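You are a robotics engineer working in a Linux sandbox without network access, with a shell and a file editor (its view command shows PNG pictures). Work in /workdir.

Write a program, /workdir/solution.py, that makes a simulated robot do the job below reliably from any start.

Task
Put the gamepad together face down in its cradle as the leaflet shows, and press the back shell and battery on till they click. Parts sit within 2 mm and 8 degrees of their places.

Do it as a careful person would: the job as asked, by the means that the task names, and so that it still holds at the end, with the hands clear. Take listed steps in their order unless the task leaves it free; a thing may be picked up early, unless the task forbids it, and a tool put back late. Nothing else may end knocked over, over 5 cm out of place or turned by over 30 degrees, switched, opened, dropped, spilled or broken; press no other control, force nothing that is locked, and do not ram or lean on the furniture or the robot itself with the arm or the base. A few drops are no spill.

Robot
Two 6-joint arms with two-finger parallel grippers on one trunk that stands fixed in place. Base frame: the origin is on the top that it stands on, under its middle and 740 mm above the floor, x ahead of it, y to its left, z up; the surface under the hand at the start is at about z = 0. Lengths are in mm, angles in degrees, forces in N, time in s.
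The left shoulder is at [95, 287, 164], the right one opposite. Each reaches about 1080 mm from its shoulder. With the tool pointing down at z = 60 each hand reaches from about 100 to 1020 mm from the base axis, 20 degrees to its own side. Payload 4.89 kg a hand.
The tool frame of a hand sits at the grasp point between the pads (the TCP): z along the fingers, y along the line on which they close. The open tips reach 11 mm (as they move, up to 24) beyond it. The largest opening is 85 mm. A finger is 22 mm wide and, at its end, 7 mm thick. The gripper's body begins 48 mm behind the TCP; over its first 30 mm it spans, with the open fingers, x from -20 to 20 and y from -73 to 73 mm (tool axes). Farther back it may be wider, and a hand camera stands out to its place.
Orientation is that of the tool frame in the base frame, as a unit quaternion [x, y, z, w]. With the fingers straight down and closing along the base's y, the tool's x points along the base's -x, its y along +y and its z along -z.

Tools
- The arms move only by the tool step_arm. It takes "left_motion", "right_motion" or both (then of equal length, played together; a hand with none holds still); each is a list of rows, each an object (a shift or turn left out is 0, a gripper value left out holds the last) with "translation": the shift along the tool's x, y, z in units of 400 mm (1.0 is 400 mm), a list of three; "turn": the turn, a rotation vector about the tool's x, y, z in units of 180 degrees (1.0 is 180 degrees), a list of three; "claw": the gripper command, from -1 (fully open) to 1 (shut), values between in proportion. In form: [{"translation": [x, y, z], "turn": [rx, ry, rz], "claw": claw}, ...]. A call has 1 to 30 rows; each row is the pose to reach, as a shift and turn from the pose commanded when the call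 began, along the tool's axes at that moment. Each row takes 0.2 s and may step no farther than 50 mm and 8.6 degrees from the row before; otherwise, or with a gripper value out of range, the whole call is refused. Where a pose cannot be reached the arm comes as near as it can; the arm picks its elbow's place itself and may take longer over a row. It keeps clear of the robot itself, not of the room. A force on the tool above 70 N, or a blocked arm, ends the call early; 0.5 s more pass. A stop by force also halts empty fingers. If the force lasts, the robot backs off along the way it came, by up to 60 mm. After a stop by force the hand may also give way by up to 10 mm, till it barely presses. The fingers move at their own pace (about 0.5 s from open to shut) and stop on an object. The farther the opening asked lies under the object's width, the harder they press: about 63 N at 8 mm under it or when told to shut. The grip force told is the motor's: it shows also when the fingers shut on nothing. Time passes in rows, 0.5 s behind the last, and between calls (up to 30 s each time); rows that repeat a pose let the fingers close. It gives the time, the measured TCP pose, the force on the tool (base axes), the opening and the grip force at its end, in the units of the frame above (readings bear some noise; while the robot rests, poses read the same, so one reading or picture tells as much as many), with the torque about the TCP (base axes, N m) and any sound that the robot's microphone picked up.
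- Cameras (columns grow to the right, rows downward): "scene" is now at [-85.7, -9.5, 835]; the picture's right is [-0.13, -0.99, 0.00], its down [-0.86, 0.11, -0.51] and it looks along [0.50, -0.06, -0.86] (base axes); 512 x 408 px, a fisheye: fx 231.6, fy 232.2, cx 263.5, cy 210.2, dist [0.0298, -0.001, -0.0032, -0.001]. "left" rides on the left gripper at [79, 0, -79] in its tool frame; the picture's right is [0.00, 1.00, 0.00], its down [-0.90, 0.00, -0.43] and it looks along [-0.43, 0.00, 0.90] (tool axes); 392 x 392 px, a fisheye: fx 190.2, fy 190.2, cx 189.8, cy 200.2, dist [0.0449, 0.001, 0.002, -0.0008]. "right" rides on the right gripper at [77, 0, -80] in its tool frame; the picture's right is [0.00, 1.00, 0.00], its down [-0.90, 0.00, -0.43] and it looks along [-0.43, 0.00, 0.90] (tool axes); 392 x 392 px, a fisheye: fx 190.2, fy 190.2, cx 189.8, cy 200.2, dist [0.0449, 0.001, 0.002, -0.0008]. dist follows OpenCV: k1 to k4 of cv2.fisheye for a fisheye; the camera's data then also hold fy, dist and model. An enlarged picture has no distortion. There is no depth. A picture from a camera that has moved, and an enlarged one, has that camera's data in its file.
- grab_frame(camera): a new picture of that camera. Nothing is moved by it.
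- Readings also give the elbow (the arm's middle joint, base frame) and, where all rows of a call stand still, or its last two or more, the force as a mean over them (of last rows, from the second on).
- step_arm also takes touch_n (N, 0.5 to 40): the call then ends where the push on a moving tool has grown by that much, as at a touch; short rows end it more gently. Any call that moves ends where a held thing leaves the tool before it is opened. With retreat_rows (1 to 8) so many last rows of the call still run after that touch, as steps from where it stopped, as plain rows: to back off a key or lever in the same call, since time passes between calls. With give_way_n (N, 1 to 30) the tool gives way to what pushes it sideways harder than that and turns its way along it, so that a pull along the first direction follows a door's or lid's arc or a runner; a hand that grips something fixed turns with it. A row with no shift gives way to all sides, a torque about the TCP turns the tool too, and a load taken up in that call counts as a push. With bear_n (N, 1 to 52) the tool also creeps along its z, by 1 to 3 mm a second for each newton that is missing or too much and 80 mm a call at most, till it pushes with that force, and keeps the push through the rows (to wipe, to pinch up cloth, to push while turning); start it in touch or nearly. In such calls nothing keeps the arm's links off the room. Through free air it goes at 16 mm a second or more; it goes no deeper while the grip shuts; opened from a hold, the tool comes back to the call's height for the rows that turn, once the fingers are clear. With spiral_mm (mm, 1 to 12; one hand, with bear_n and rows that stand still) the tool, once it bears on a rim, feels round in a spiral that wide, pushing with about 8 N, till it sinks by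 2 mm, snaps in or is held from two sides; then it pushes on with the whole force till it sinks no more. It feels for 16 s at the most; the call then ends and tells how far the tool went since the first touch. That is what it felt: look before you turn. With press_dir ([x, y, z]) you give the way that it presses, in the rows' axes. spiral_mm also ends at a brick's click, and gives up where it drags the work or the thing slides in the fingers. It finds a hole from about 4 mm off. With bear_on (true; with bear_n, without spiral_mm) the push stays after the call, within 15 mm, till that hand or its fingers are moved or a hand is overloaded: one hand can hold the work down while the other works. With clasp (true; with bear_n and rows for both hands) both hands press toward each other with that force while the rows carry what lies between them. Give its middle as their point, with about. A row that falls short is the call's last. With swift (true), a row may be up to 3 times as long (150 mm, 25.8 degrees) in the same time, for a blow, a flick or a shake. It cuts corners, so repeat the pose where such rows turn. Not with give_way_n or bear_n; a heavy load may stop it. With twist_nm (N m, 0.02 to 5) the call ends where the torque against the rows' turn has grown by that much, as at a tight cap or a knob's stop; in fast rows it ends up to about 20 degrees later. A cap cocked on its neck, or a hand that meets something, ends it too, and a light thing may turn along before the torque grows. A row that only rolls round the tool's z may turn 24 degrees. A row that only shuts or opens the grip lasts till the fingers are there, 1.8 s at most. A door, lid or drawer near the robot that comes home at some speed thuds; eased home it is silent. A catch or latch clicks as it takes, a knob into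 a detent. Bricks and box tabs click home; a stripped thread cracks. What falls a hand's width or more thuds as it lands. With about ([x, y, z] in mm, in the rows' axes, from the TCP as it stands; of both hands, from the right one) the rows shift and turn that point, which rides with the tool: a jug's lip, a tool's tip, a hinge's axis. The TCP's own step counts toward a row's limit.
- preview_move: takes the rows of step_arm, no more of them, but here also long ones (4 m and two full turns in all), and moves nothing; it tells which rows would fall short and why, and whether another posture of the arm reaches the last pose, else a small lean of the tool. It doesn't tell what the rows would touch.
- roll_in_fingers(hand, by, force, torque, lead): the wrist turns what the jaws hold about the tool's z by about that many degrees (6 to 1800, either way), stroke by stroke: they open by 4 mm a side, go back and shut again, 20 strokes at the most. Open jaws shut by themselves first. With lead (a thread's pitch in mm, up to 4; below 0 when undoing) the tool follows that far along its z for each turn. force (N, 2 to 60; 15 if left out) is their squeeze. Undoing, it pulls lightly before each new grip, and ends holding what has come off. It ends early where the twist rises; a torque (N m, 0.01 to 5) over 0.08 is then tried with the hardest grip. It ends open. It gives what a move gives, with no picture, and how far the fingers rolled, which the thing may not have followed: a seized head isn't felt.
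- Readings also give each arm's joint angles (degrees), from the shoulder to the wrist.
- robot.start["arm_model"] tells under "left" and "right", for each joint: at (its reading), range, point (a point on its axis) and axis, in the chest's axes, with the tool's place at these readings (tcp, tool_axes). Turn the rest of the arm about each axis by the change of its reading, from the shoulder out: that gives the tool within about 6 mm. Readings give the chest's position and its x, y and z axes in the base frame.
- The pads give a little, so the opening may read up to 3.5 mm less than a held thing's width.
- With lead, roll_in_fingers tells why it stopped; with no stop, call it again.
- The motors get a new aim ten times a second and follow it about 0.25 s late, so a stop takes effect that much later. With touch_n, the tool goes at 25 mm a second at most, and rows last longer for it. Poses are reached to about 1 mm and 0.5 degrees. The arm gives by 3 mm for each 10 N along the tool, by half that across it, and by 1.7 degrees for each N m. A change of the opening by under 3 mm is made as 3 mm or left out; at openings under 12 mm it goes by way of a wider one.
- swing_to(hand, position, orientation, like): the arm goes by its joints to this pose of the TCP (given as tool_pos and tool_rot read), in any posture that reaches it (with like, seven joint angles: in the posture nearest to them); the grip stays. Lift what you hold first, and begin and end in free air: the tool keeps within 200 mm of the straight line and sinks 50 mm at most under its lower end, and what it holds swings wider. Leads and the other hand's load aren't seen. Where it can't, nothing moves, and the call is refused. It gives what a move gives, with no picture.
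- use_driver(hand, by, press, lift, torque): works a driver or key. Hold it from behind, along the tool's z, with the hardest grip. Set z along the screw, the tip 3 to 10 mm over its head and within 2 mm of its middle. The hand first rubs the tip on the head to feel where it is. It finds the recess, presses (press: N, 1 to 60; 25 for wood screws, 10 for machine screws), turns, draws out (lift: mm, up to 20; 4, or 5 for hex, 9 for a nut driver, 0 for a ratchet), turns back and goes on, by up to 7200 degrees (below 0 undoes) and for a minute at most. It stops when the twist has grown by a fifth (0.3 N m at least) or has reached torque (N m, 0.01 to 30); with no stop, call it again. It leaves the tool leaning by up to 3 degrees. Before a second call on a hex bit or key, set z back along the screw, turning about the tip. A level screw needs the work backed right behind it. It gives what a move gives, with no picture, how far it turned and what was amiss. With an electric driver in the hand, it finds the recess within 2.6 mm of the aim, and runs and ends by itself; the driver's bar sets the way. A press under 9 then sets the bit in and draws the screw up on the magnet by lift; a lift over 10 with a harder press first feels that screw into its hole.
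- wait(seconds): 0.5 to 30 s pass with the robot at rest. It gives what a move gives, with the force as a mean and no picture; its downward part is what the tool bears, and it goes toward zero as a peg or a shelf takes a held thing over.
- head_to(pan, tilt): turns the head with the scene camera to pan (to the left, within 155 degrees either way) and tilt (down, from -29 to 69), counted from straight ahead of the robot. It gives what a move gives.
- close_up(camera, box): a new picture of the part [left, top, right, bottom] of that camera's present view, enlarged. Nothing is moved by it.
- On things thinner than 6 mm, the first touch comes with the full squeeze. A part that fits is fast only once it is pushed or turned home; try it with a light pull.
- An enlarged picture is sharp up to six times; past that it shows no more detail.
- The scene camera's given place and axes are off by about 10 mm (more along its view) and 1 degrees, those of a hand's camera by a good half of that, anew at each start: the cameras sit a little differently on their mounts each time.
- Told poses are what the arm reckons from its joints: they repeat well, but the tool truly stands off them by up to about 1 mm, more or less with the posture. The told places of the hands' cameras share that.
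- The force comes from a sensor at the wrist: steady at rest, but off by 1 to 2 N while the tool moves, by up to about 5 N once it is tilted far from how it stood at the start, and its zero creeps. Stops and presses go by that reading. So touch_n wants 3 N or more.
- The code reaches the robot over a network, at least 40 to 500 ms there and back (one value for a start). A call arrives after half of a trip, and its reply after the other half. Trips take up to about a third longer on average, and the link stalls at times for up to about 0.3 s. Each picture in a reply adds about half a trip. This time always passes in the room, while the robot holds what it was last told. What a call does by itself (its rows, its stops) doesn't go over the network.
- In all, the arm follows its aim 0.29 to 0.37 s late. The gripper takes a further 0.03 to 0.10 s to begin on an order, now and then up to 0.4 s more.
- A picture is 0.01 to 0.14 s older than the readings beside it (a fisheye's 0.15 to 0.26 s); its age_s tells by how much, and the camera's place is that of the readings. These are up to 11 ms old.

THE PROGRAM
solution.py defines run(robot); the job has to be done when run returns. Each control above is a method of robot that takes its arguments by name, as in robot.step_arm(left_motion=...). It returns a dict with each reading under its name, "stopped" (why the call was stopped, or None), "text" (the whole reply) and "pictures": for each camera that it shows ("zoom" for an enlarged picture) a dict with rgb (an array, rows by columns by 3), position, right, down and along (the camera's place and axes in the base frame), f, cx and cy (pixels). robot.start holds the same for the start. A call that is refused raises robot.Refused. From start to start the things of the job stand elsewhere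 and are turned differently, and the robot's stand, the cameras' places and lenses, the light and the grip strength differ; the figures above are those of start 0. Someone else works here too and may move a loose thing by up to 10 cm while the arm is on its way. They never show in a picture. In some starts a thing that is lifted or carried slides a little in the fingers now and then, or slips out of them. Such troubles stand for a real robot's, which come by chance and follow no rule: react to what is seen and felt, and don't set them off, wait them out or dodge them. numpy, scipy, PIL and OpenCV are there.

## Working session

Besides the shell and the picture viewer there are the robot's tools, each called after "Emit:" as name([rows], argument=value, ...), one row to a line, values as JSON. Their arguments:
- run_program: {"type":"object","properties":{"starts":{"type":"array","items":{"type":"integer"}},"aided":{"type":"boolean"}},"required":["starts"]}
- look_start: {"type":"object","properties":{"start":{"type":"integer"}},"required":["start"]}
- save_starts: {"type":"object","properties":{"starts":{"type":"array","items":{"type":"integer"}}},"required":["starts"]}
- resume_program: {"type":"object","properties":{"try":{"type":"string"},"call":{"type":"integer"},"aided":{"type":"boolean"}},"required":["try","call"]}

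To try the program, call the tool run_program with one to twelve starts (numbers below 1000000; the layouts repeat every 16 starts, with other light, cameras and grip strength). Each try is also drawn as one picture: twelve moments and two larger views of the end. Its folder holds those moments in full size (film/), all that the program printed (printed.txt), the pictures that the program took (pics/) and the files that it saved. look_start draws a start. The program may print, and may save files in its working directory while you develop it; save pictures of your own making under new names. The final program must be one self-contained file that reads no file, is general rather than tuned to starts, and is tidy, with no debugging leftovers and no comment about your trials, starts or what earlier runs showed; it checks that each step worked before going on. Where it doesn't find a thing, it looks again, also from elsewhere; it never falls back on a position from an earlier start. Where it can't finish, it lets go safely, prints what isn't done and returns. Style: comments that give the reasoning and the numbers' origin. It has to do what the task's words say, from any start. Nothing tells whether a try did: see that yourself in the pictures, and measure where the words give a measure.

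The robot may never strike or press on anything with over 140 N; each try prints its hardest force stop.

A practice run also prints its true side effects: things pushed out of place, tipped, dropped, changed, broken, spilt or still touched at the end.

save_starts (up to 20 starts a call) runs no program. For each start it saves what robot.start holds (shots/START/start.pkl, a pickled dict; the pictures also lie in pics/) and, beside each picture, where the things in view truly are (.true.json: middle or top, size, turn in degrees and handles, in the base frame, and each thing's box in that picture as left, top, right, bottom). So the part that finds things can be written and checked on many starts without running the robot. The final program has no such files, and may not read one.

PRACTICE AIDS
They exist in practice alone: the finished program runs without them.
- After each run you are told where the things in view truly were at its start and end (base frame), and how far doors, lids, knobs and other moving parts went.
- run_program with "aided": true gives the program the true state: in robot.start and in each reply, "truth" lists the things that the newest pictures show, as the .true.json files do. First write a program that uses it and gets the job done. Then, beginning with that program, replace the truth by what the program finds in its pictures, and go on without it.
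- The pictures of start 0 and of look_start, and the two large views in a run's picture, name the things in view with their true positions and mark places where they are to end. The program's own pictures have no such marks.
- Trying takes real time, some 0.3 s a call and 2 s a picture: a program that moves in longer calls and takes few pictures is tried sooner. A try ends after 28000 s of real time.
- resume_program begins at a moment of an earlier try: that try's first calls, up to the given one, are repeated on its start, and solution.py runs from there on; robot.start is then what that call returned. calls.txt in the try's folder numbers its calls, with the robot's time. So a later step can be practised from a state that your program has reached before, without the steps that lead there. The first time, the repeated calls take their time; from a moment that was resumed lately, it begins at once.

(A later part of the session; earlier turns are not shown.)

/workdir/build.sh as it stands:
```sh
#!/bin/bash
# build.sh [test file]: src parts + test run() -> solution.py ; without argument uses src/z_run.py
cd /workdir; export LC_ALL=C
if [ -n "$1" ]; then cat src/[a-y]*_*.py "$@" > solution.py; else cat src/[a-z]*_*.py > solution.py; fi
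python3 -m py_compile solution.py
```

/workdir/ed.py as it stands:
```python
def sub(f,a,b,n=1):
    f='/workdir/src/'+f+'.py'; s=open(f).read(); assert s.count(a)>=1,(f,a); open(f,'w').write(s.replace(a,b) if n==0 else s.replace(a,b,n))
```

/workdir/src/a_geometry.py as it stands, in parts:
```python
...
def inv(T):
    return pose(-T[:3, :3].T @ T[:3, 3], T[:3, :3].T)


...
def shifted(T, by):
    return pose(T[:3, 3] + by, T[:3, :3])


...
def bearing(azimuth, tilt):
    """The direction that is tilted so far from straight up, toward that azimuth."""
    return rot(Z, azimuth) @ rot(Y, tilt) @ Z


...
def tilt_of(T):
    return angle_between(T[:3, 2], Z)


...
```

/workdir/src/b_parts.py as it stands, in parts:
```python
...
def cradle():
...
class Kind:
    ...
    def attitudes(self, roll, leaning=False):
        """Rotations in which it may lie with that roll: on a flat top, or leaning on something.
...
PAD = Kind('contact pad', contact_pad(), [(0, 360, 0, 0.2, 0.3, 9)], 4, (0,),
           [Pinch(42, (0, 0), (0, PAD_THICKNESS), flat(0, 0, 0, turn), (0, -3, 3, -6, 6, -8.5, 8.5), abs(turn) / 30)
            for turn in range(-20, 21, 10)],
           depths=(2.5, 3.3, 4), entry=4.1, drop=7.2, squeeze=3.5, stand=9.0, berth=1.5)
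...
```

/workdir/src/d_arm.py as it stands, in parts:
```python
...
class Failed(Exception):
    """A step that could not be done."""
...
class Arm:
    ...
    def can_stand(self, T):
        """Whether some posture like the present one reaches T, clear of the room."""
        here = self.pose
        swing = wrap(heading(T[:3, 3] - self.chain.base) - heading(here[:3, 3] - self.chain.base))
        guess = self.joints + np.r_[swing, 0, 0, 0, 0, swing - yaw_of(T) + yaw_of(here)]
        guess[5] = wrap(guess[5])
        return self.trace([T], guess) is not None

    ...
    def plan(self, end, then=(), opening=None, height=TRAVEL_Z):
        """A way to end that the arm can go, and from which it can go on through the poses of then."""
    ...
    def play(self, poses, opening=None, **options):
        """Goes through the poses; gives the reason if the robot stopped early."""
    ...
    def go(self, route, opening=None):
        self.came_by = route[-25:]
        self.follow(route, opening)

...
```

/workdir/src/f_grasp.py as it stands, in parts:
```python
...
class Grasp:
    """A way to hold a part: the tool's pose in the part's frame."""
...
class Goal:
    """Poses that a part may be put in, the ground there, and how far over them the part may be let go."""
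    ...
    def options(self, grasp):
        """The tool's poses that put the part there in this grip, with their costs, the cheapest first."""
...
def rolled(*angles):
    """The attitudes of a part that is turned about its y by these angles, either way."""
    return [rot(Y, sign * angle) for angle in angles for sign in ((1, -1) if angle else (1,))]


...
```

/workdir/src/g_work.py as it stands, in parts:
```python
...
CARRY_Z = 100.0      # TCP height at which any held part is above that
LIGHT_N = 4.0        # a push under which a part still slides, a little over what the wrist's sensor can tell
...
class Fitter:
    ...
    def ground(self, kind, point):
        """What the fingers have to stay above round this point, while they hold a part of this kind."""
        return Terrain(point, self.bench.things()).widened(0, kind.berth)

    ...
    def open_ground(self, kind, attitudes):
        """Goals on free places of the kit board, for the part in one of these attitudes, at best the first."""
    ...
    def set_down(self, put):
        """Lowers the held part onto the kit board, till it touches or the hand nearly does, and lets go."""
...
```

View /workdir/v/a.png

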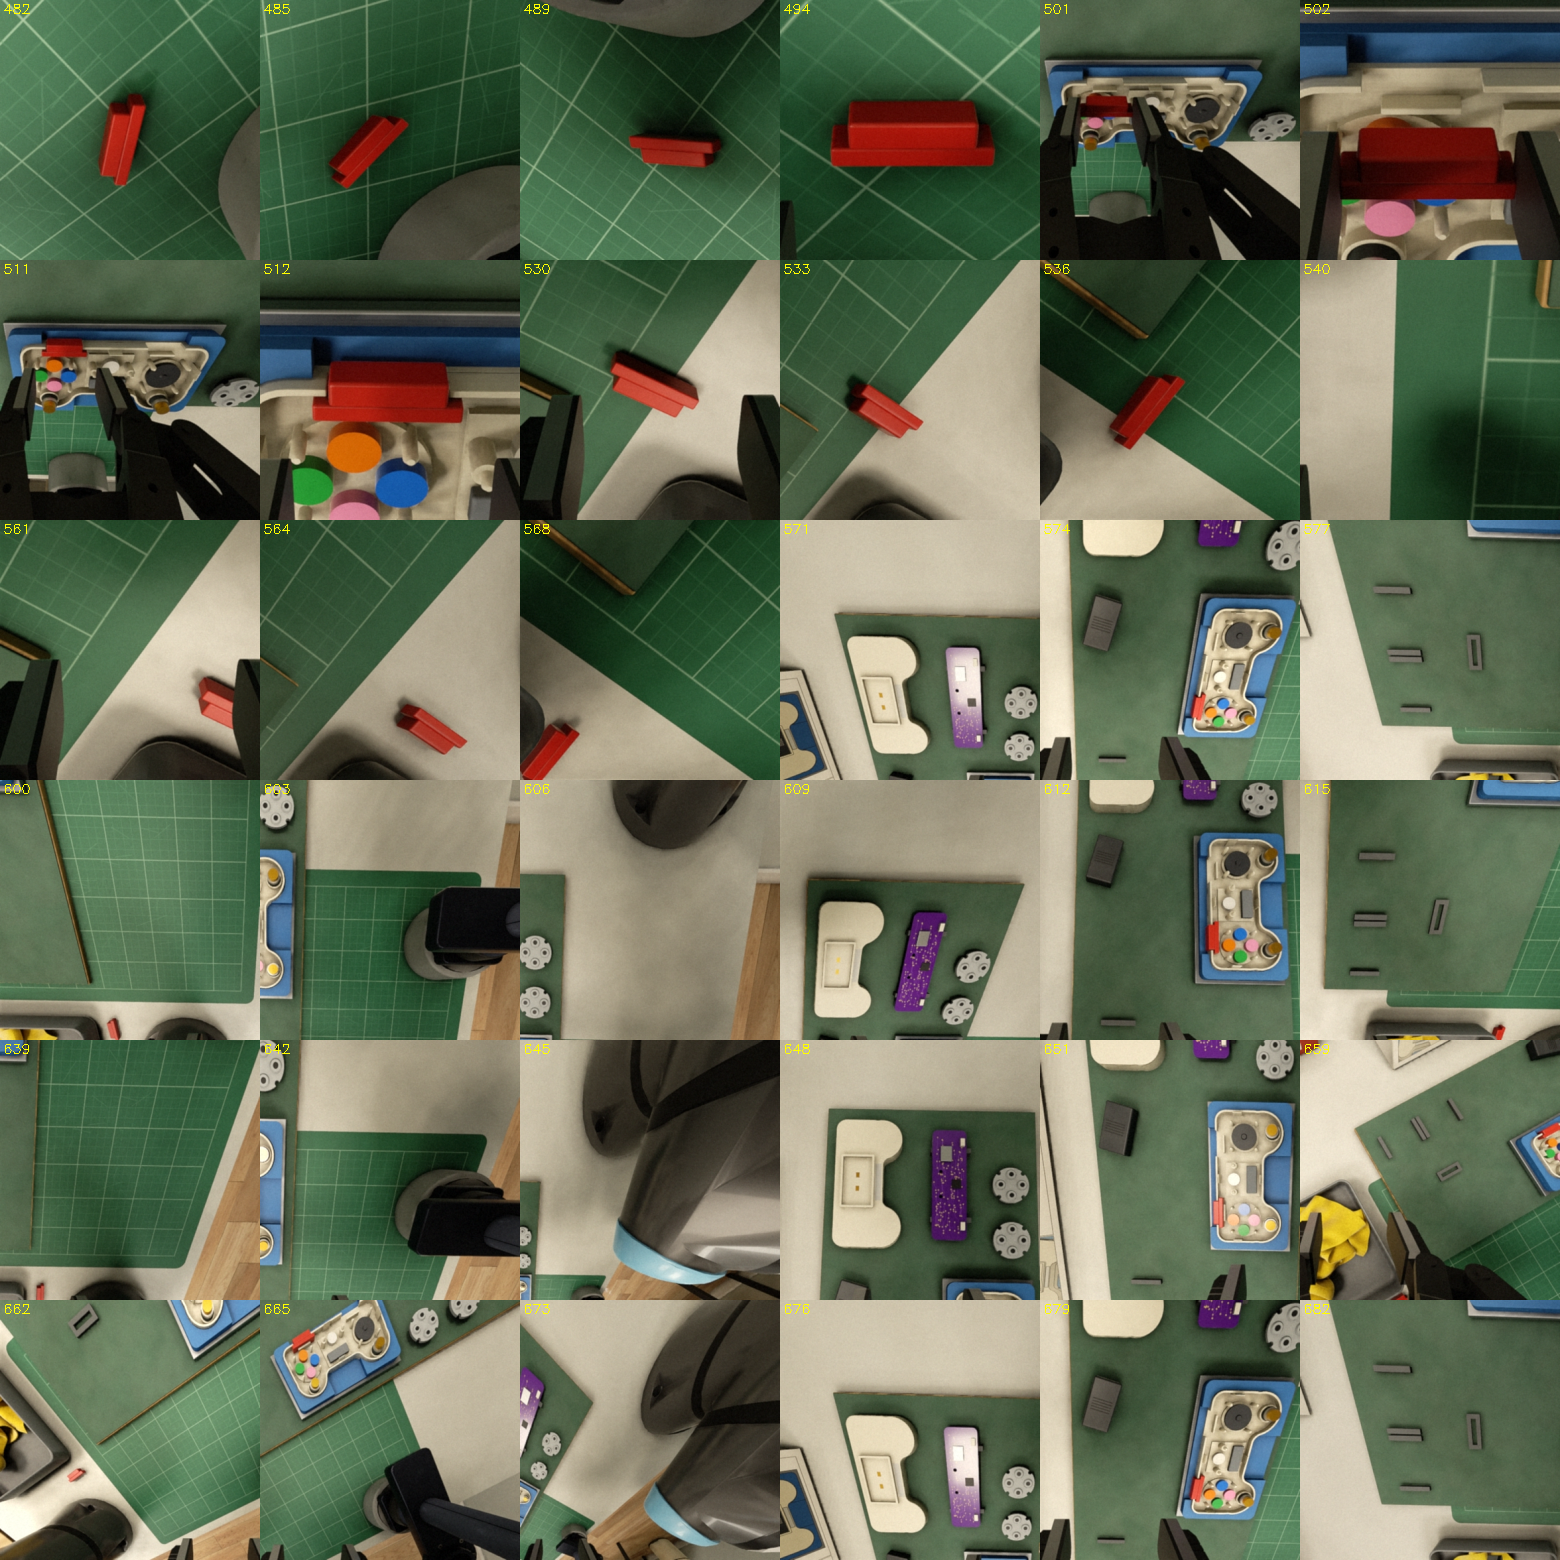

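```bash
cd /workdir; sed -n '/^class Overhead/,$p' src/c_vision.py; cat dev.py
```

```text
class Overhead(Picture):
    """A picture redrawn as from straight above, a pixel to the millimetre on the kit board's level."""

    def __init__(self, picture, centre, half, board):
        self.source, self.low = picture, np.round(centre[:2]) - half
        image, self.shown = from_above(picture, self.low, self.low + 2 * half, BOARD_TOP, 1.0)
        eye = picture.eye
        data = {'rgb': image, 'f': eye[2] - BOARD_TOP, 'cx': eye[1] - self.low[1], 'cy': eye[0] - self.low[0]}
        super().__init__(data, pose(eye, np.stack([Y, X, -Z], 1)))
        self.white = picture.white
        # The ground is the green board, the green mat or the pale table.
        on_board = cv2.erode(self.silhouette(BOARD, board), np.ones((5, 5))) > 0
        self.foreign = self.solid_patches(~self.coloured([GREEN]) & (on_board | ~self.coloured([PALE])))
        # A part of the ground's own colour still stands out by its shading from the median over 45 mm,
        # which is more than a small part's length.
        ground = Picture({'rgb': cv2.medianBlur(image, 45), 'f': 1, 'cx': 0, 'cy': 0}, self.camera)
        self.odd = self.foreign | self.solid_patches(np.linalg.norm(self.smooth - ground.smooth, axis=2) > 28)

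    def cells(self, points):
        """The rows and columns at which these points show."""
        cells = np.clip(self.project(points) + 0.5, 0, len(self.rgb) - 1).astype(int)
        return cells[:, 1], cells[:, 0]

    def solid_patches(self, mask):
        """The mask without what is as thin as the mat's lines."""
        return cv2.morphologyEx((mask & self.shown).astype(np.uint8), cv2.MORPH_OPEN, np.ones((3, 3))) > 0

    def without(self, mask, things):
        """The mask without these things and 2 mm round them."""
        for solid, T in things:
            mask = mask & (cv2.dilate(self.silhouette(solid, T), np.ones((5, 5))) == 0)
        return mask

    def stands_alone(self, kind, T):
        """A merit for a part of this kind at T: it has bare ground round it, and a motor shows its brass weight."""
        away = cv2.distanceTransform(1 - self.silhouette(kind.solid, T), cv2.DIST_L2, 3)
        band = (away > 2) & (away < 6) & self.shown
        brass = (kind is MOTOR) * (self.coloured([BRASS]) & (away == 0)).sum() / max((away == 0).sum(), 1)
        return min(2 * brass, 0.25) - 0.5 * (self.foreign & band).sum() / max(band.sum(), 1)

    def spots(self, kind, known):
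        """The middles of patches that stand out and have this kind's colour, apart from the known things."""
        mask = self.solid_patches(self.without(self.coloured(kind.colours) & self.odd, known))
        size = int(0.9 * np.sqrt(np.prod((kind.solid.high - kind.solid.low)[:2]))) | 1
        share = cv2.GaussianBlur(mask.astype(np.float32), (0, 0), size / 3.5)
        peaks = np.argwhere((share == cv2.dilate(share, np.ones((size, size)))) & (share > 0.2))
        return self.low + np.array(spread(peaks, size)).reshape(-1, 2)


def spread(items, apart, place=lambda item: item):
    """The items in their order, without those that lie near an earlier one."""
    kept = []
    for item in items:
        if all(np.linalg.norm(place(item) - place(other)) > apart for other in kept):
            kept.append(item)
    return kept


def fit_camera(pictures, solid, T, correction, reaches=(2.0, 1.5, 1.0, 0.6, 0.4, 0.3)):
    """Finds how a hand camera truly sits on its mount, and with it the pose of a solid that lies at a known height."""
    def changed(step):
        mount = correction @ pose(step[:3], rot(step[3:6]))
        for picture in pictures:
            picture.camera = picture.told @ mount
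        return mount, nudged(T, T[:3, 3], LYING @ step[6:])

    def misses(step):
        place = changed(step)[1]
        return np.concatenate([view.misses(place) for view in views])

    for reach in reaches:
        changed(np.zeros(9))
        views = [Edges(picture, solid, T) for picture in pictures]
        for view in views:
            view.match(T, reach)
        here = misses(np.zeros(9))
        jacobian = np.array([misses(0.01 * way) - here for way in np.eye(9)]).T / 0.01
        correction, T = changed(robust_step(here, jacobian, np.concatenate([v.weights for v in views]), reach))
    return correction, T


def colour_match(pictures, kind, T):
    """How much of the part's silhouette has its colour, and how much of a band round it."""
    shares = []
    for picture in pictures:
        silhouette, coloured = picture.silhouette(kind.solid, T), picture.coloured(kind.colours)
        mm = picture.px_per_mm(apply(T, kind.solid.middle))
        away = cv2.distanceTransform(1 - silhouette, cv2.DIST_L2, 3)
        band = (away > 0.5 * mm + 1) & (away < 3 * mm + 1)
        if silhouette.any() and band.any():
            shares.append([coloured[silhouette > 0].mean(), coloured[band].mean()])
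    return np.mean(shares, 0) if shares else np.zeros(2)


def shows_pills(pictures, T):
    """Whether a contact pad lies right way up: its outline is the same either way, but its black pills are on top."""
    spots = apply(T, np.c_[np.vstack([ROUND_OF_FOUR, 0.3 * ROUND_OF_FOUR]), np.repeat([4.5, PAD_THICKNESS], 4)])
    shades = np.array([sample(picture.rgb, picture.project(spots)[None]).mean(2)[0] for picture in pictures])
    return np.median(shades[:, :4] / (shades[:, 4:] + 1)) < 0.75


def brass_on_top(pictures, T):
    """How much more brass shows at a motor's top, where its weight is, than at its foot."""
    ends = apply(T, [np.c_[circle(0, 0, 3)[::6], np.full(6, z)] for z in (16, 2)])
    brass = [sample(picture.coloured([BRASS]).astype(np.float32), picture.project(ends)) for picture in pictures]
    return np.mean(brass, (0, 2)) @ [1, -1]


def judged(pictures, kind, fit):
    """The fit with its score, for which the part's colour has to fill its silhouette and end there."""
    fit.inside, around = colour_match(pictures, kind, fit.T)
    brass = brass_on_top(pictures, fit.T) if kind is MOTOR else 0.0
    fit.score = fit.support + COLOUR_WEIGHT * (fit.inside - around + brass)
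    return fit


def lying_at(solid, R, spot, level):
    """The pose with that rotation whose middle is over the spot and whose lowest corner is on that level."""
    middle = R @ solid.middle
    return pose((spot[0] - middle[0], spot[1] - middle[1], level - (solid.corners @ R[2]).min()), R)


def recognise(pictures, kind, spot, reach, levels, others=(), leaning=False):
    """The best pose for a part of this kind that lies near the spot on one of these levels."""
    solid, blur = kind.solid, 1.7 if kind.small else 3.0
    reaches = (2.0, 1.4, 1.0, 0.6, 0.4) if kind.small else (4.0, 3.0, 2.0, 1.4, 1.0, 0.6, 0.4)

    def fitted(T, ways=FREE):
        return judged(pictures, kind, fit_pose(pictures, solid, T, ways, reaches, others))

    def best_three(guesses, shifts):
        found = search_pose(pictures, solid, guesses, shifts, blur, colours=kind.colours)
        return [fitted(rough.T) for rough in found[:3]]

    fits = []
    for roll in kind.rolls:
        # What shows of the part is worked out on the highest level, where the ground hides nothing.
        guesses = [lying_at(solid, R, spot, max(levels)) for R in kind.attitudes(roll, leaning)]
        fits += best_three(guesses, grid_of(reach, blur, np.array(levels) - max(levels)))
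    best = max(fits, key=lambda fit: fit.score)
    # A part that has fallen onto others may lean farther than any of the guesses.
    for _ in range(3 * (leaning and best.share < GOOD_SHARE)):
        guesses = [turned(best.T, apply(best.T, solid.middle), lean * bearing(azimuth, 90))
                   for lean in (7, 15) for azimuth in range(0, 360, 45)]
        fits = best_three(guesses, grid_of(2 * blur, blur, blur * np.arange(-2, 4)))
        before, best = best, max([best] + fits, key=lambda fit: fit.score)
        if best.score < before.score + 0.02:
            break
    if kind.spins == ROUND or kind is CIRCUIT:
        # These have much the same outline end for end.
        flipped = best.T @ flat(0, 0, 0, 180) if kind is CIRCUIT else overturned(best.T, solid.high[2])
        rough = search_pose(pictures, solid, [flipped], grid_of(3, 1, (-1.5, 0, 1.5)), 1.0)[0]
        best = max(best, fitted(rough.T), key=lambda fit: fit.score)
    if tilt_of(best.T) < 8:
        # A slight tilt is more often the fit's than the part's.
        level = fitted(turned(best.T, apply(best.T, solid.middle), rotvec(turn_onto(best.T[:3, 2], Z))), LEVEL)
        if level.support > 0.8 * best.support:
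            return level
    return best
import pickle,glob,time
import numpy as np
np.set_printoptions(precision=2,suppress=True,linewidth=170)
for f in sorted(glob.glob('/workdir/src/[a-y]*_*.py')): exec(compile(open(f).read(),f,'exec'))
def P(d):
    p=Picture(d,pose(d['position'],np.stack([d['right'],d['down'],d['along']],1)))
    if 'tool' in d: p.tool=pose(*d['tool']); p.opening=d.get('w',85)
    return p
def draw(p,items,s=2,g=1.0,crop=None,others=()):
    im=cv2.resize((255*(p.rgb/255.)**(1/g)).astype(np.uint8),None,fx=s,fy=s,interpolation=cv2.INTER_CUBIC)
    for solid,T in items:
        e=Edges(p,solid,T,others)
        if not len(e): continue
        for q,o in zip(p.project(apply(T,e.points)),e.outline):
            cv2.circle(im,tuple(np.round(((q+.5)*s-.5)*8).astype(int)),8,(255,0,0) if o else (0,128,255),-1,cv2.LINE_AA,3)
    if crop: c=int(crop*s); im=im[c:-c,c:-c]
    return im[::-1,::-1]
def save(n,im): cv2.imwrite('/workdir/v/'+n+'.png',np.ascontiguousarray(im[...,::-1]))
def tile(ims,n):
    h=max(i.shape[0] for i in ims); w=max(i.shape[1] for i in ims)
    ims=[np.pad(i,((0,h-i.shape[0]),(0,w-i.shape[1]),(0,0))) for i in ims]; ims+=[ims[0]*0]*(-len(ims)%n)
    return np.vstack([np.hstack(ims[i:i+n]) for i in range(0,len(ims),n)])
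def show(T): return '%s yaw %.1f tilt %.1f'%(T[:3,3],heading(T[:3,0]),tilt_of(T))
def dims(pics,solid,Ts,reaches=(1.5,1,.6,.4),groups=None,minn=12):
    """per edge group: shift (dx,dy,dz) and growth"""
    import copy
    if not isinstance(Ts,list): Ts=[Ts]*len(pics)
    for g in np.unique(solid.group):
        if g%3==2 or (groups and g not in groups): continue
        V=[(Edges(p,solid,T,keep=solid.group==g),T) for p,T in zip(pics,Ts)]; V=[(v,T) for v,T in V if len(v)>2]
        if sum(len(v) for v,_ in V)<minn: continue
        x=np.zeros(4)
        def setp(x):
            for v,T in V: v.points=solid.points[v.index]+x[:3]+x[3]*solid.face_a[v.index]
        def mis(x): setp(x); return np.concatenate([v.misses(T) for v,T in V])
        for r in reaches:
            setp(x)
            for v,T in V: v.match(T,r)
            h=mis(x); J=np.array([mis(x+.01*e)-h for e in np.eye(4)]).T/.01; w=np.concatenate([v.weights for v,_ in V])
            x=x+robust_step(h,J,w,r,0.05)
        h=mis(x); q=solid.points[solid.group==g]
        sup=(w*np.exp(-(h/.2)**2)).mean()
        if sup>.15 and abs(x).max()>.17: print(' %s c%.0f,%.0f z%.1f s%.0fx%.0f -> %.1f %.1f %.1f g%.2f s%.1f'%('T' if g%3==0 else 'B',*((q.max(0)+q.min(0))/2)[:2],q[0,2],*np.ptp(q,axis=0)[:2],*x,sup))
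def U(d):
    p=Picture(dict(rgb=cv2.imdecode(d['rgb'],1),f=d['f'][0],fy=d['f'][1],cx=d['centre'][0],cy=d['centre'][1],dist=d['dist'],model='fisheye' if d['dist'] is not None else ''),d['camera'])
    p.tool,p.opening,p.told=d['tool'],d['opening'],d['told']; return p
def Zp(run): return pickle.load(open(glob.glob('/workdir/runs/%03d_*/z.pkl'%run)[0],'rb'))
def Zs(run): return {int(f.split('start')[1].split('/')[0]):pickle.load(open(f,'rb')) for f in glob.glob('/workdir/runs/%03d_*/z.pkl'%run)}
def white_of(v):
    px=np.vstack([U(d).rgb.reshape(-1,3) for d in v['survey'][:3]]).astype(float)
    px=px[(px.max(1)<250)&(px.min(1)>.6*px.max(1))]; b=px.sum(1); return np.median(px[b>np.percentile(b,60)],0)
def UW(ds,w):
    o=[U(d) for d in ds]
    for p in o: p.white=w
    return o
def kind_of(n):
    for k in [*BUTTONS.values()]:
        if n.split()[0]==k.name.split()[0]: return k
    for w,k in (('strip',STRIP),('cross',CROSS),('motor',MOTOR),('shoulder',KEY),('contact',PAD),('circuit',CIRCUIT),('face',FACE),('back',BACK),('battery',BATTERY)):
        if w in n: return k
import hashlib,os
_IDX={}; VIEWS=False
def rundir(r):
    r=str(r); a=r.split(':'); return glob.glob('/workdir/runs/%03d_*%s'%(int(a[0]),'start'+a[1] if len(a)>1 else ''))[0]
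def pic_index(d):
    if d not in _IDX:
        f=d+'/index.pkl'
        if not os.path.exists(f): pickle.dump({hashlib.md5(np.ascontiguousarray(cv2.imread(p)[...,::-1]).tobytes()).hexdigest():p for p in glob.glob(d+'/pics/*.png')},open(f,'wb'))
        _IDX[d]=pickle.load(open(f,'rb'))
    return _IDX[d]
def K(run,n,VIEWS=False):
    """load kept things number n of run ('26:7')"""
    d=rundir(run); f=glob.glob(d+'/k%03d_*.pkl'%n)[0]; overs=[]
    class L(pickle.Unpickler):
        def persistent_load(self,p):
            if p[0]=='name': return eval(p[1],globals())
            if p[0]=='over':
                o=Overhead.__new__(Overhead); overs.append((o,p)); return o
            _,h,cam,f,c,dist,tool,opening,white=p
            q=Picture(dict(rgb=cv2.imread(pic_index(d)[h])[...,::-1],f=f[0],fy=f[1],cx=c[0],cy=c[1],dist=dist,model='fisheye' if dist is not None else ''),cam)
            q.tool,q.opening,q.white=tool,opening,white; q.file=pic_index(d)[h][-13:]; return q
    t=L(open(f,'rb')).load()
    b=next((x for x in t if isinstance(x,Bench)),None) or next((x.bench for x in t if isinstance(x,Fitter)),None)
    for o,p in overs if VIEWS else []: o.__init__(p[1],p[2]+p[3]/2,p[3]//2,b.board)
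    return t
def kept(run): print(' '.join(os.path.basename(f)[1:-4] for f in sorted(glob.glob(rundir(run)+'/k*.pkl'))))
```

```bash
cd /workdir; cat t_lib.py | cut -c1-220; echo ----; cat /tmp/t_probe.py; echo ----; cat runs/084_start112008/printed.txt; sed -n '895,915p' runs/062_start112008/calls.txt; for r in 075 076 077 078 079 080 081 082; do echo == $r; head -2 runs/${r}_start112008/calls.txt | tr '\n' ' '; cat runs/${r}_start112008/printed.txt | cut -c1-200 | head -8; done
```

```text
def tell(robot, what, cam='scene'):
    r = robot.grab_frame(camera=cam)
    print(what, [(t['name'][-9:], t['centre'], t['yaw'], t['tilt']) for t in r.get('truth', []) if any(w in t['name'] for w in ('strip', 'motor', 'green', 'battery'))])


def begin(robot):
    np.set_printoptions(suppress=True, precision=2, linewidth=150)
    g = robot.grab_frame(camera='right')['pictures']['right']; robot.start['pictures'] = {'left': g, 'right': g}
    rig = Rig(robot); rig.leaflet_x = 560
    return rig, rig.right


def raise_it(robot, rig, y0):
    arm = rig.right
    on = pose((267, y0, 27 + tip_depth(56)), tool_rotation(90))
    arm.travel(shifted(on, 70 * Z), 70)
    arm.play(straight(arm.aim, on, 3) + [on] * 2, touch_n=5)
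    arm.play([arm.aim] * 3, 50)
    arm.move(shifted(arm.aim, 20 * Z), step=1)
    arm.move(pose((320, -80, 570), tool_rotation(90)), step=10)
    end = turned(arm.aim, arm.aim[:3, 3], 58 * Y)
    arm.play([turned(arm.aim, arm.aim[:3, 3], a * Y) for a in np.linspace(0, 58, 20)] + [end] * 2)
    robot.head_to(pan=-12, tilt=30)
    p = robot.grab_frame(camera='scene')['pictures']['scene']
    P = Picture(p, pose(p['position'], np.stack([p['right'], p['down'], p['along']], 1)))
    u, v = P.project(apply(arm.pose, [[0, 0, 25]]))[0]
    r = robot.close_up(camera='scene', box=[int(u - 40), int(v - 34), int(u + 40), int(v + 34)])
    print('UNDER', [(t['name'][-12:], t['centre'], t['yaw'], t['tilt']) for t in r.get('truth', []) if 'strip' in t['name'] or 'white' in t['name']])

----
def run(robot):
    rig, arm = begin(robot)
    for push in (13, 26, 39, 52):
        if not rig.snaps:
            arm.play([arm.aim] * 4, bear_n=push)
            print(push, rig.snaps, arm.pose[:3, 3], arm.force, rig.reading['text'].partition('heard:')[2])
    arm.lift_off()
    raise_it(robot, rig, 40)
----
13 0 [268.3  42.1  86.1] [-0.9 -2.1 11.9] 
26 1 [268.1  41.7  85.1] [-4.6 -6.2 25.6]  snap
UNDER [('mepad button', [305.0, -80.0, 553.0], -6.0, 58), ('nu key strip', [295.0, -80.0, 571.0], 90.0, 58)]
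895 1465.0 s swing_to
896 1466.4 s step_arm
897 1469.2 s step_arm
898 1470.6 s step_arm
899 1472.8 s step_arm
900 1472.9 s close_up
901 1473.1 s close_up
902 1473.7 s preview_move
903 1475.1 s step_arm
904 1477.6 s step_arm
905 1482.2 s step_arm
906 1483.8 s step_arm
907 1485.4 s step_arm
908 1487.7 s step_arm
909 1488.7 s swing_to
910 1490.5 s step_arm
911 1491.5 s step_arm
912 1491.7 s preview_move
913 1495.3 s step_arm
== 075
1 0.3 s preview_move 2 5.1 s step_arm Traceback (most recent call last):
  File "<frozen runpy>", line 203, in _run_module_as_main
  File "<frozen runpy>", line 88, in _run_code
  File "solution.py", line 2555, in run
    underside(robot, rig, 40)
    ~~~~~~~~~^^^^^^^^^^^^^^^^
== 076
1 0.3 s preview_move 2 5.1 s step_arm [('nu key strip', [304.0, -67.0, 467.0], 84.0, 86)]
== 077
1 0.3 s preview_move 2 5.1 s step_arm [('nu key strip', [252.0, 40.0, 27.0], 90.0, 0), ('ircuit board', [263.0, 40.0, 41.0], -90.0, 2), ('d back shell', [256.0, 40.0, 43.0], -90.0, 0)]
[('nu key strip', [252.0, 40.0, 27.0], 90.0, 0), ('ircuit board', [263.0, 40.0, 41.0], -90.0, 2), ('d back shell', [256.0, 40.0, 43.0], -90.0, 0)]
== 078
1 0.3 s preview_move 2 5.1 s step_arm [('d back shell', [255.0, 40.0, 42.0], -89.0, 0)]
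[('d back shell', [255.0, 40.0, 42.0], -89.0, 0)]
== 079
1 0.3 s preview_move 2 5.1 s step_arm [('d back shell', [256.0, 41.0, 42.0], -90.0, 0)]
[('d back shell', [256.0, 41.0, 42.0], -90.0, 0)]
== 080
1 0.3 s preview_move 2 5.1 s step_arm [('nu key strip', [305.0, -70.0, 463.0], 90.0, 88)]
== 081
1 0.3 s preview_move 2 5.1 s step_arm [('nu key strip', [307.0, -68.0, 463.0], 90.0, 88)]
== 082
1 0.3 s preview_move 2 5.1 s step_arm 13 0 [268.3  42.1  86.1] [-0.7 -2.1 12. ] 
26 1 [268.1  41.7  85.1] [-4.4 -6.3 25.8]  snap
away [('n battery', [268.0, 40.0, 55.0], 90.0, 0)]
high [('n battery', [301.0, -61.0, 607.0], 90.0, 0)]
```

```bash
cd /workdir; rm -rf src_062; cp -r src src_062
python3 - <<'P'
from ed import sub
sub('e_bench', """    SURVEY = ((25, -220, 90), (25, 10, 180), (25, 240, 90), (-225, 240, 270), (-225, 10, 90), (-225, -220, 90))
""", """    SURVEY = ((25, -220, 90), (25, 10, 180), (25, 240, 90), (-225, 240, 270), (-225, 10, 90), (-225, -220, 90))
    # Parts are laid out up to 365 mm to each side, but someone may move one 100 mm farther.
    OUTSKIRTS = ((-150, -410, 0), (70, -410, 90), (70, 420, 180), (-150, 420, 270))
""")
sub('e_bench', """        for x, y, side in self.SURVEY:
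""", """        for x, y, side in self.SURVEY + self.OUTSKIRTS * (self.surveys > 0):
""")
sub('e_bench', """                # Farther out stand the leaflet, the tub and the wall.
                if x < 170 and abs(y) < 365:
""", """                # Farther out stands the leaflet.
                if x < 170 and abs(y) < (365 if self.surveys < 2 else 475):
""")
sub('g_work', """    \"\"\"A part between the fingers, with its pose in the tool's frame.\"\"\"

    def __init__(self, kind, T, width):
        self.kind, self.T, self.width = kind, T, width
""", """    \"\"\"A part between the fingers, with its pose in the tool's frame and the pose in which it lay.\"\"\"

    def __init__(self, kind, T, width, origin):
        self.kind, self.T, self.width, self.origin = kind, T, width, origin
""")
sub('g_work', "(inv(transfer.grasp.T) - seen)[1, 3]), width)", "(inv(transfer.grasp.T) - seen)[1, 3]), width, T)")
sub('g_work', """    def set_down(self, put):
        \"\"\"Lowers the held part onto the kit board, till it touches or the hand nearly does, and lets go.\"\"\"""",
"""    def set_down(self, put, stand=0.0):
        \"\"\"Lowers the held part onto the kit board or a stand so high, till it touches or the hand nearly does.\"\"\"""")
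sub('g_work', "[:, 2].min() + 3 - 3 * kind.berth,", "[:, 2].min() - stand + 3 - 3 * kind.berth,")
sub('g_work', """        if self.held:
            for goal in self.open_ground(held.kind, rolled(0)):
                for _, put in goal.options(Grasp(inv(held.T), held.width)):
                    if arm.can_stand(put) and arm.plan(shifted(put, 25 * Z), [put], height=CARRY_Z):
                        return self.set_down(put)
            raise Failed('there is no place to set the %s down' % held.kind.name)
""", """        if self.held:
            for goal, stand in self.resting_places(held):
                for _, put in goal.options(Grasp(inv(held.T), held.width)):
                    if arm.can_stand(put) and arm.plan(shifted(put, 25 * Z), [put], height=CARRY_Z):
                        return self.set_down(put, stand)
            raise Failed('there is no place to set the %s down' % held.kind.name)

    def resting_places(self, held):
        \"\"\"Goals for a part that has to leave the hand, with their heights over the kit board.

        The best is the stand from which it came, where the fingers have room round it. In the end,
        a part that sits too deep in the fingers may have to fall a few millimetres.
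        \"\"\"
        kind, origin = held.kind, held.origin
        if kind.stand and tilt_of(origin) < 5 and abs(origin[2, 3] - self.bench.cradle[2, 3] - kind.stand) < 2.5:
            yield Goal([origin], self.ground(kind, origin[:3, 3]), 3.5 + kind.berth), kind.stand
        for drop in (3.5 + kind.berth, 12.0):
            yield from ((goal, 0.0) for goal in self.open_ground(kind, rolled(0), drop))
""")
sub('g_work', """    def open_ground(self, kind, attitudes):
        \"\"\"Goals on free places of the kit board, for the part in one of these attitudes, at best the first.\"\"\"
        bench = self.bench
        # A pad that is to topple may fall a little farther, which lets the hand lean more.
        drop = 11.0 if kind is PAD and 30 < tilt_of(attitudes[0]) < 90 else 3.5 + kind.berth
""", """    def open_ground(self, kind, attitudes, drop):
        \"\"\"Goals on free places of the kit board, for the part in one of these attitudes, at best the first.\"\"\"
        bench = self.bench
""")
sub('g_work', """            for goal in self.open_ground(kind, attitudes):
""", """            # A pad that is to topple may fall a little farther, which lets the hand lean more.
            drop = 11.0 if kind is PAD and 30 < tilt_of(attitudes[0]) < 90 else 3.5 + kind.berth
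            for goal in self.open_ground(kind, attitudes, drop):
""")
P
grep -n "open_ground" src/*.py; diff <(sed -n '/def click_home/,/arm.lift_off()/p' src_053/g_work.py) <(sed -n '/def click_home/,/arm.lift_off()/p' src/g_work.py); for r in 053 054 055 056; do echo == $r; cat runs/${r}_start446/printed.txt | cut -c1-150 | head -12; done; sed -n '/===== battery/,$p' runs/053_start446/log.txt | grep "press\|=====\|HEARD" | cut -c1-120 | head -30
```

```text
src/g_work.py:407:    def open_ground(self, kind, attitudes, drop):
src/g_work.py:436:            for goal in self.open_ground(kind, attitudes, drop):
src/g_work.py:501:            yield from ((goal, 0.0) for goal in self.open_ground(kind, rolled(0), drop))
2,58c2,12
<         """Presses the part on: catches take with up to 45 N, and 52 N is the most that the arm can bear on."""
<         self.press(apply(self.bench.shell @ seat, kind.top) + Z * kind.proud / 2, 52.0, kind.proud / 2 + 3)
< 
<     # Parts that lie on their side, and mishaps
< 
<     def open_ground(self, kind, attitudes):
<         """Goals on free places of the kit board, for the part in one of these attitudes, at best the first."""
<         bench = self.bench
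<         # A pad that is to topple may fall a little farther, which lets the hand lean more.
<         drop = 11.0 if kind is PAD and 30 < tilt_of(attitudes[0]) < 90 else 3.5 + kind.berth
<         for spot in bench.free_spots(kind):
<             poses, costs = [], []
<             for R, yaw, S in itertools.product(attitudes, range(0, 360, 30), kind.symmetries[:1] + kind.symmetries[kind.spins:]):
<                 poses.append(lying_at(kind.solid, rot(Z, yaw) @ R, spot, spot[2]) @ S)
<                 # A part on its side is next taken from where its top points, so that had best be toward the arm.
<                 away = (rot(Z, yaw) @ R @ Z) @ unit((spot - self.arm.chain.base) * [1, 1, 0])
<                 costs.append(0.15 * abs(tilt_of(R) - tilt_of(attitudes[0])) + 2 * away * (tilt_of(R) > 30))
<             terrain = self.ground(kind, spot).raised(bench.loose_things())
<             on_something = terrain.widened(3.0).gaps(np.array(poses), kind.solid.points) < -4
<             yield Goal(poses, terrain, drop, costs + 20 * on_something)
< 
<     def rearrange(self, kind, sighting):
<         """Brings a part that cannot go straight in one step nearer to that.
< 
<         It is set down in the open: upright if one grip allows it, else on its side, else as it lies.
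<         Where its proper faces are out of reach, any grip has to do; where there is none, it is dragged out.
<         """
<         stages = [(rolled(0, 10), False), ([sighting.T[:3, :3]], False)]
<         if kind.small and kind is not PAD:
<             stages.append(([sighting.T[:3, :3]], True))
<         if tilt_of(sighting.T) > 105:
<             # A pad cannot rest on its side: turned past upright, it topples onto its back.
<             stages.insert(1, (rolled(60, 65, 70, 75, 80) if kind is PAD else rolled(80, 90, 70, 100, 110), False))
<         for attitudes, rough in stages:
<             for goal in self.open_ground(kind, attitudes):
<                 choice = self.choose(kind, sighting, goal, rough)
<                 if choice:
<                     transfer, route, put = choice
<                     self.take(kind, sighting, transfer, route)
<                     self.set_down(put)
<                     return
<         self.drag(kind, sighting)
< 
<     def drag(self, kind, sighting):
<         """Bears lightly on the part with the shut fingers, whose rubber holds it better than the table does, and moves it."""
<         arm, middle = self.arm, apply(sighting.T, kind.solid.middle)
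<         move = roomier(kind, sighting, Terrain(middle, self.bench.things()))
<         self.drags += 1
<         if move is None or self.drags > 2:
<             # Any stir may leave it lying better; each goes another way than those before.
<             move = np.r_[10 * bearing(heading(OPEN_PLACE - middle) + 137 * (self.drags - 1), 90), 0, 0, 0]
<         heights = apply(sighting.T, kind.solid.corners)[:, 2]
<         # A part that is no higher than the board is touched on its outer side.
<         aside = unit(move[:3]) * 4 * (heights.max() < self.bench.cradle[2, 3] + 1.5)
<         self.set_tips_on(np.r_[middle[:2], heights.max()] + aside, 4 + np.ptp(heights) / 2)
<         note('drag', move)
<         arm.play([arm.aim] * 2 + dragged(arm.aim, middle, move), bear_n=4, touch_n=12)
---
>         """Presses the part on with the shut finger tips, harder and harder till it is heard to snap in."""
>         arm, snaps = self.arm, self.rig.snaps
>         self.set_tips_on(apply(self.bench.shell @ seat, kind.top) + Z * kind.proud / 2, kind.proud / 2 + 3)
>         # Stirred within its play under a light push, it slips off any edge on which it would jam.
>         stir = [shifted(arm.aim, 1.5 * bearing(azimuth, 90)) for azimuth in range(0, 361, 30)]
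>         arm.play([arm.aim] * 2 + stir + [arm.aim] * 4, bear_n=LIGHT_N)
>         # Push fits take with up to 45 N, and 52 N is the most that the arm can bear on with.
>         for push in (13, 26, 39, 52):
>             if self.rig.snaps == snaps:
>                 arm.play([arm.aim] * 4, bear_n=push)
>                 note('press', float(push), arm.pose[:3, 3] - apply(self.bench.shell @ seat, kind.top) - tip_depth(0) * Z, arm.force)
== 053
motor: stopped in row 6 (right hand): the held thing left the tool; the commanded pose is now the measured one
battery: stopped in row 7 (right hand): the held thing left the tool; the commanded pose is now the measured one
The gamepad is put together; the back shell and the battery have clicked.
== 054
rest [-0.3  0.1  1. ] [268.0, -109.1, 73.1]
13 [268.2, -109.1, 72.4] [-2.7, -1.9, 13.4] None 
26 [268.3, -109.2, 72.1] [-4.9, -1.6, 25.1] None 
39 [268.3, -109.1, 71.9] [-5.1, -4.0, 38.9] None 
52 [268.4, -109.1, 71.5] [-4.7, -4.3, 51.3] None 
52 [268.4, -109.2, 71.5] [-4.1, -2.2, 51.0] None 
== 055
13 [268.2, -109.1, 72.5] [-2.7, -2.1, 12.2] [-0.07, 0.08, 0.01] None 
26 [268.3, -109.0, 72.1] [-5.6, -4.3, 25.6] [-0.08, 0.12, 0.01] None 
39 [268.5, -108.9, 72.0] [-7.5, -3.4, 37.1] [-0.09, 0.21, -0.03] None 
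52 [268.6, -108.9, 71.7] [-10.1, -6.2, 50.4] [-0.02, 0.25, -0.02] None 
13 [268.5, -109.0, 72.5] [-2.8, 0.2, 14.5] [-0.02, 0.06, -0.01] None 
39 [268.6, -108.9, 72.0] [-7.6, -3.7, 37.1] [-0.03, 0.2, -0.02] None 
52 [268.7, -108.9, 71.7] [-10.1, -6.5, 50.6] [0.04, 0.23, -0.03] None 
45 [268.8, -108.7, 71.7] [-6.6, -6.3, 45.1] [0.03, 0.09, 0.0] None 
== 056
4 [267.9, -109.1, 72.3] [-0.3, 0.6, 3.8] [-0.06, -0.03, 0.02] None 
13 [268.3, -109.2, 72.1] [-1.2, 1.3, 11.8] [-0.04, 0.01, 0.02] None 
26 [268.7, -109.2, 71.9] [-4.7, -0.7, 26.1] [-0.09, 0.08, 0.02] None 
39 [268.3, -109.2, 70.6] [-8.1, -5.9, 38.9] [-0.14, 0.19, 0.02] None  snap
[1849] ===== battery t 997.5
[1992] HEARD  snap
[1992] press 13.0 [ 0.12 -0.47 -0.1 ] [-3.2 -1.8 12.8] None
```

```bash
cd /workdir; python3 - <<'P'
from ed import sub
sub('g_work', """        # Stirred within its play under a light push, it slips off any edge on which it would jam.
        stir = [shifted(arm.aim, 1.5 * bearing(azimuth, 90)) for azimuth in range(0, 361, 30)]
        arm.play([arm.aim] * 2 + stir + [arm.aim] * 4, bear_n=LIGHT_N)
        # Push fits take with up to 45 N, and 52 N is the most that the arm can bear on with.
        for push in (13, 26, 39, 52):
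            if self.rig.snaps == snaps:
                arm.play([arm.aim] * 4, bear_n=push)
""", """        # Push fits take with up to 45 N, and 52 N is the most that the arm can bear on with.
        # Where that fails, a stir within the part's play under a light push takes it off the edge on which it jams.
        for push in (13, 26, 39, 52, LIGHT_N, 13, 26, 39, 52):
            if self.rig.snaps == snaps:
                stir = [shifted(arm.aim, 1.5 * bearing(azimuth, 90)) for azimuth in range(0, 361, 30)]
                arm.play(([arm.aim] * 4 + stir) * (push == LIGHT_N) + [arm.aim] * 4, bear_n=push)
""")
P
./build.sh
```

```text
(no output)
```

Emit:
run_program(starts=[96003,144013,112008,256009])

```text
start 96003: the program ran to its end; ended at 1903 s after 1730 calls; force stops 0; side effects: none; picture: runs/085_start96003/film.png
truly, at the start (base frame, mm): gamepad face shell middle [390.0, 295.0, 26.0], turned -90.0 degrees; cross key middle [128.0, 259.0, 6.0], turned 19.0 degrees; orange gamepad button middle [225.0, 357.0, 16.0], turned 26.0 degrees; green gamepad button middle [106.0, 98.0, 6.0], turned -147.0 degrees; pink gamepad button middle [254.0, 311.0, 16.0], turned -140.0 degrees; blue gamepad button middle [81.0, 296.0, 6.0], turned -139.0 degrees; white gamepad button middle [265.0, 204.0, 16.0], turned -40.0 degrees; menu key strip middle [228.0, 406.0, 5.0], turned 117.0 degrees; shoulder key middle [318.0, 206.0, 15.0], turned 177.0 degrees; shoulder key middle [12.0, 283.0, 5.0], turned -20.0 degrees; small vibration motor middle [166.0, 150.0, 9.0], turned -78.0 degrees; small vibration motor middle [215.0, 301.0, 19.0], turned 50.0 degrees; rubber contact pad middle [228.0, -45.0, 21.0], turned -90.0 degrees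; rubber contact pad middle [228.0, -110.0, 21.0], turned -90.0 degrees; gamepad circuit board middle [300.0, -110.0, 23.0], turned -90.0 degrees; gamepad back shell middle [421.0, -74.0, 19.0], turned 96.0 degrees
truly, at the end (base frame, mm): gamepad face shell middle [256.0, 90.0, 33.0], turned -90.0 degrees; cross key middle [262.0, 42.0, 26.0], turned 91.0 degrees; orange gamepad button middle [274.0, 138.0, 26.0], turned -29.0 degrees; pink gamepad button middle [249.0, 138.0, 26.0], turned -12.0 degrees; white gamepad button middle [274.0, 90.0, 26.0], turned 122.0 degrees; menu key strip middle [253.0, 90.0, 27.0], turned 90.0 degrees; shoulder key middle [293.0, 50.0, 30.0], turned -90.0 degrees; shoulder key middle [293.0, 130.0, 30.0], turned -90.0 degrees; small vibration motor middle [229.0, 37.0, 34.0], turned -123.0 degrees; small vibration motor middle [230.0, 143.0, 34.0], turned -159.0 degrees; gamepad back shell middle [256.0, 90.0, 42.0], turned -90.0 degrees; clip-on battery middle [268.0, 90.0, 55.0], turned 90.0 degrees; gamepad kit board middle [320.0, 90.0, 10.0], turned -90.0 degrees; gamepad cradle middle [255.0, 90.0, 20.0], turned -90.0 degrees; gamepad leaflet middle [606.0, 48.0, 133.0], turned -91.0 degrees
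white button: the white button is not held as meant
cross key: as the cross key sits in the fingers, they have no room at its seat
The gamepad is put together; the back shell and the battery have clicked.

start 144013: the program ran to its end; ended at 1082 s after 705 calls; force stops 0; side effects: none; picture: runs/085_start144013/film.png
truly, at the start (base frame, mm): gamepad face shell middle [393.0, 158.0, 26.0], turned -90.0 degrees; cross key middle [240.0, 116.0, 16.0], turned -21.0 degrees; orange gamepad button middle [327.0, 310.0, 6.0], turned 9.0 degrees; blue gamepad button middle [162.0, -46.0, 6.0], turned -123.0 degrees; white gamepad button middle [268.0, 315.0, 6.0], turned 6.0 degrees; shoulder key middle [168.0, 312.0, 5.0], turned -88.0 degrees; small vibration motor middle [162.0, 74.0, 9.0], turned 140.0 degrees; small vibration motor middle [176.0, 192.0, 9.0], turned -9.0 degrees; rubber contact pad middle [228.0, -145.0, 21.0], turned -90.0 degrees; rubber contact pad middle [228.0, -210.0, 21.0], turned -90.0 degrees; gamepad circuit board middle [300.0, -210.0, 23.0], turned -90.0 degrees; gamepad back shell middle [395.0, -210.0, 19.0], turned -90.0 degrees; clip-on battery middle [414.0, -66.0, 17.0], turned 75.0 degrees; gamepad leaflet middle [608.0, -34.0, 133.0], turned -90.0 degrees; springs case middle [660.0, 510.0, 32.0], turned -87.0 degrees; fuses case middle [667.0, 342.0, 32.0], turned -92.0 degrees
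truly, at the end (base frame, mm): gamepad face shell middle [256.0, -10.0, 33.0], turned -90.0 degrees; cross key middle [262.0, -59.0, 26.0], turned 0.0 degrees; orange gamepad button middle [274.0, 37.0, 26.0], turned 11.0 degrees; white gamepad button middle [273.0, -10.0, 26.0], turned -172.0 degrees; shoulder key middle [293.0, -51.0, 30.0], turned -89.0 degrees; shoulder key middle [293.0, 30.0, 30.0], turned -90.0 degrees; gamepad back shell middle [256.0, -10.0, 42.0], turned -90.0 degrees; clip-on battery middle [268.0, -10.0, 55.0], turned 90.0 degrees; gamepad kit board middle [320.0, -10.0, 10.0], turned -90.0 degrees; gamepad cradle middle [255.0, -10.0, 20.0], turned -90.0 degrees; gamepad leaflet middle [608.0, -34.0, 133.0], turned -90.0 degrees
cross key: as the cross key sits in the fingers, they have no room at its seat
The gamepad is put together; the back shell and the battery have clicked.

start 112008: the program ran to its end; ended at 1473 s after 961 calls; force stops 0; side effects: none; picture: runs/085_start112008/film.png
truly, at the start (base frame, mm): gamepad face shell middle [406.0, 223.0, 26.0], turned 80.0 degrees; cross key middle [141.0, 188.0, 6.0], turned 174.0 degrees; orange gamepad button middle [44.0, 155.0, 6.0], turned 29.0 degrees; green gamepad button middle [174.0, 353.0, 6.0], turned -88.0 degrees; pink gamepad button middle [118.0, 100.0, 6.0], turned -84.0 degrees; blue gamepad button middle [62.0, 63.0, 6.0], turned 133.0 degrees; white gamepad button middle [133.0, 28.0, 6.0], turned -53.0 degrees; menu key strip middle [212.0, 173.0, 16.0], turned 160.0 degrees; shoulder key middle [320.0, 354.0, 5.0], turned 151.0 degrees; shoulder key middle [260.0, 271.0, 15.0], turned -112.0 degrees; small vibration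 motor middle [273.0, 186.0, 19.0], turned 151.0 degrees; small vibration motor middle [163.0, 243.0, 9.0], turned -174.0 degrees; rubber contact pad middle [228.0, -95.0, 21.0], turned -90.0 degrees; rubber contact pad middle [228.0, -160.0, 21.0], turned -90.0 degrees; gamepad circuit board middle [300.0, -160.0, 23.0], turned -90.0 degrees; gamepad back shell middle [417.0, -103.0, 19.0], turned 93.0 degrees
truly, at the end (base frame, mm): gamepad face shell middle [256.0, 40.0, 33.0], turned -90.0 degrees; green gamepad button middle [262.0, 101.0, 26.0], turned -180.0 degrees; menu key strip middle [253.0, 40.0, 27.0], turned 90.0 degrees; shoulder key middle [293.0, 0.0, 30.0], turned -90.0 degrees; shoulder key middle [293.0, 80.0, 30.0], turned -90.0 degrees; small vibration motor middle [229.0, 93.0, 34.0], turned -74.0 degrees; small vibration motor middle [230.0, -13.0, 34.0], turned 71.0 degrees; gamepad back shell middle [256.0, 40.0, 42.0], turned -90.0 degrees; clip-on battery middle [268.0, 40.0, 55.0], turned 90.0 degrees; gamepad kit board middle [320.0, 40.0, 10.0], turned -90.0 degrees; gamepad cradle middle [255.0, 40.0, 20.0], turned -90.0 degrees; gamepad leaflet middle [589.0, -22.0, 133.0], turned -87.0 degrees
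cross key: the cross key does not go in
cross key: as the cross key sits in the fingers, they have no room at its seat
shoulder key: stopped in row 5 (right hand): the held thing left the tool; the commanded pose is now the measured one
The gamepad is put together; the back shell and the battery have clicked.

start 256009: the program ran to its end; ended at 1014 s after 745 calls; force stops 0; side effects: none; picture: runs/085_start256009/film.png
truly, at the start (base frame, mm): gamepad face shell middle [393.0, 176.0, 26.0], turned 89.0 degrees; orange gamepad button middle [314.0, 236.0, 16.0], turned -147.0 degrees; pink gamepad button middle [309.0, 274.0, 16.0], turned -122.0 degrees; blue gamepad button middle [159.0, 52.0, 6.0], turned 101.0 degrees; menu key strip middle [199.0, 303.0, 6.0], turned 24.0 degrees; shoulder key middle [176.0, 176.0, 5.0], turned 91.0 degrees; shoulder key middle [214.0, 182.0, 15.0], turned -33.0 degrees; small vibration motor middle [260.0, 303.0, 9.0], turned 7.0 degrees; rubber contact pad middle [228.0, -145.0, 21.0], turned -90.0 degrees; rubber contact pad middle [228.0, -210.0, 21.0], turned -90.0 degrees; gamepad circuit board middle [300.0, -210.0, 23.0], turned -90.0 degrees; gamepad back shell middle [395.0, -210.0, 19.0], turned -90.0 degrees; clip-on battery middle [371.0, 26.0, 17.0], turned -147.0 degrees; hinges case middle [657.0, -515.0, 32.0], turned -95.0 degrees; gamepad leaflet middle [597.0, -7.0, 133.0], turned -83.0 degrees; fuses case middle [667.0, 342.0, 32.0], turned -92.0 degrees
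truly, at the end (base frame, mm): gamepad face shell middle [256.0, -10.0, 33.0], turned -90.0 degrees; orange gamepad button middle [275.0, 37.0, 26.0], turned 33.0 degrees; pink gamepad button middle [250.0, 38.0, 26.0], turned -124.0 degrees; blue gamepad button middle [262.0, 25.0, 26.0], turned -51.0 degrees; menu key strip middle [253.0, -11.0, 27.0], turned 90.0 degrees; shoulder key middle [293.0, -50.0, 30.0], turned -91.0 degrees; shoulder key middle [293.0, 30.0, 30.0], turned -90.0 degrees; small vibration motor middle [229.0, 43.0, 34.0], turned -97.0 degrees; rubber contact pad middle [262.0, 38.0, 35.0], turned -1.0 degrees; rubber contact pad middle [262.0, -58.0, 35.0], turned -180.0 degrees; gamepad circuit board middle [263.0, -10.0, 41.0], turned -90.0 degrees; gamepad back shell middle [256.0, -10.0, 42.0], turned -90.0 degrees; clip-on battery middle [268.0, -10.0, 55.0], turned -90.0 degrees; gamepad kit board middle [320.0, -10.0, 10.0], turned -90.0 degrees; gamepad cradle middle [255.0, -10.0, 20.0], turned -90.0 degrees; gamepad leaflet middle [597.0, -7.0, 133.0], turned -83.0 degrees
shoulder key: the shoulder key is not held as meant
The gamepad is put together; the back shell and the battery have clicked.
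```

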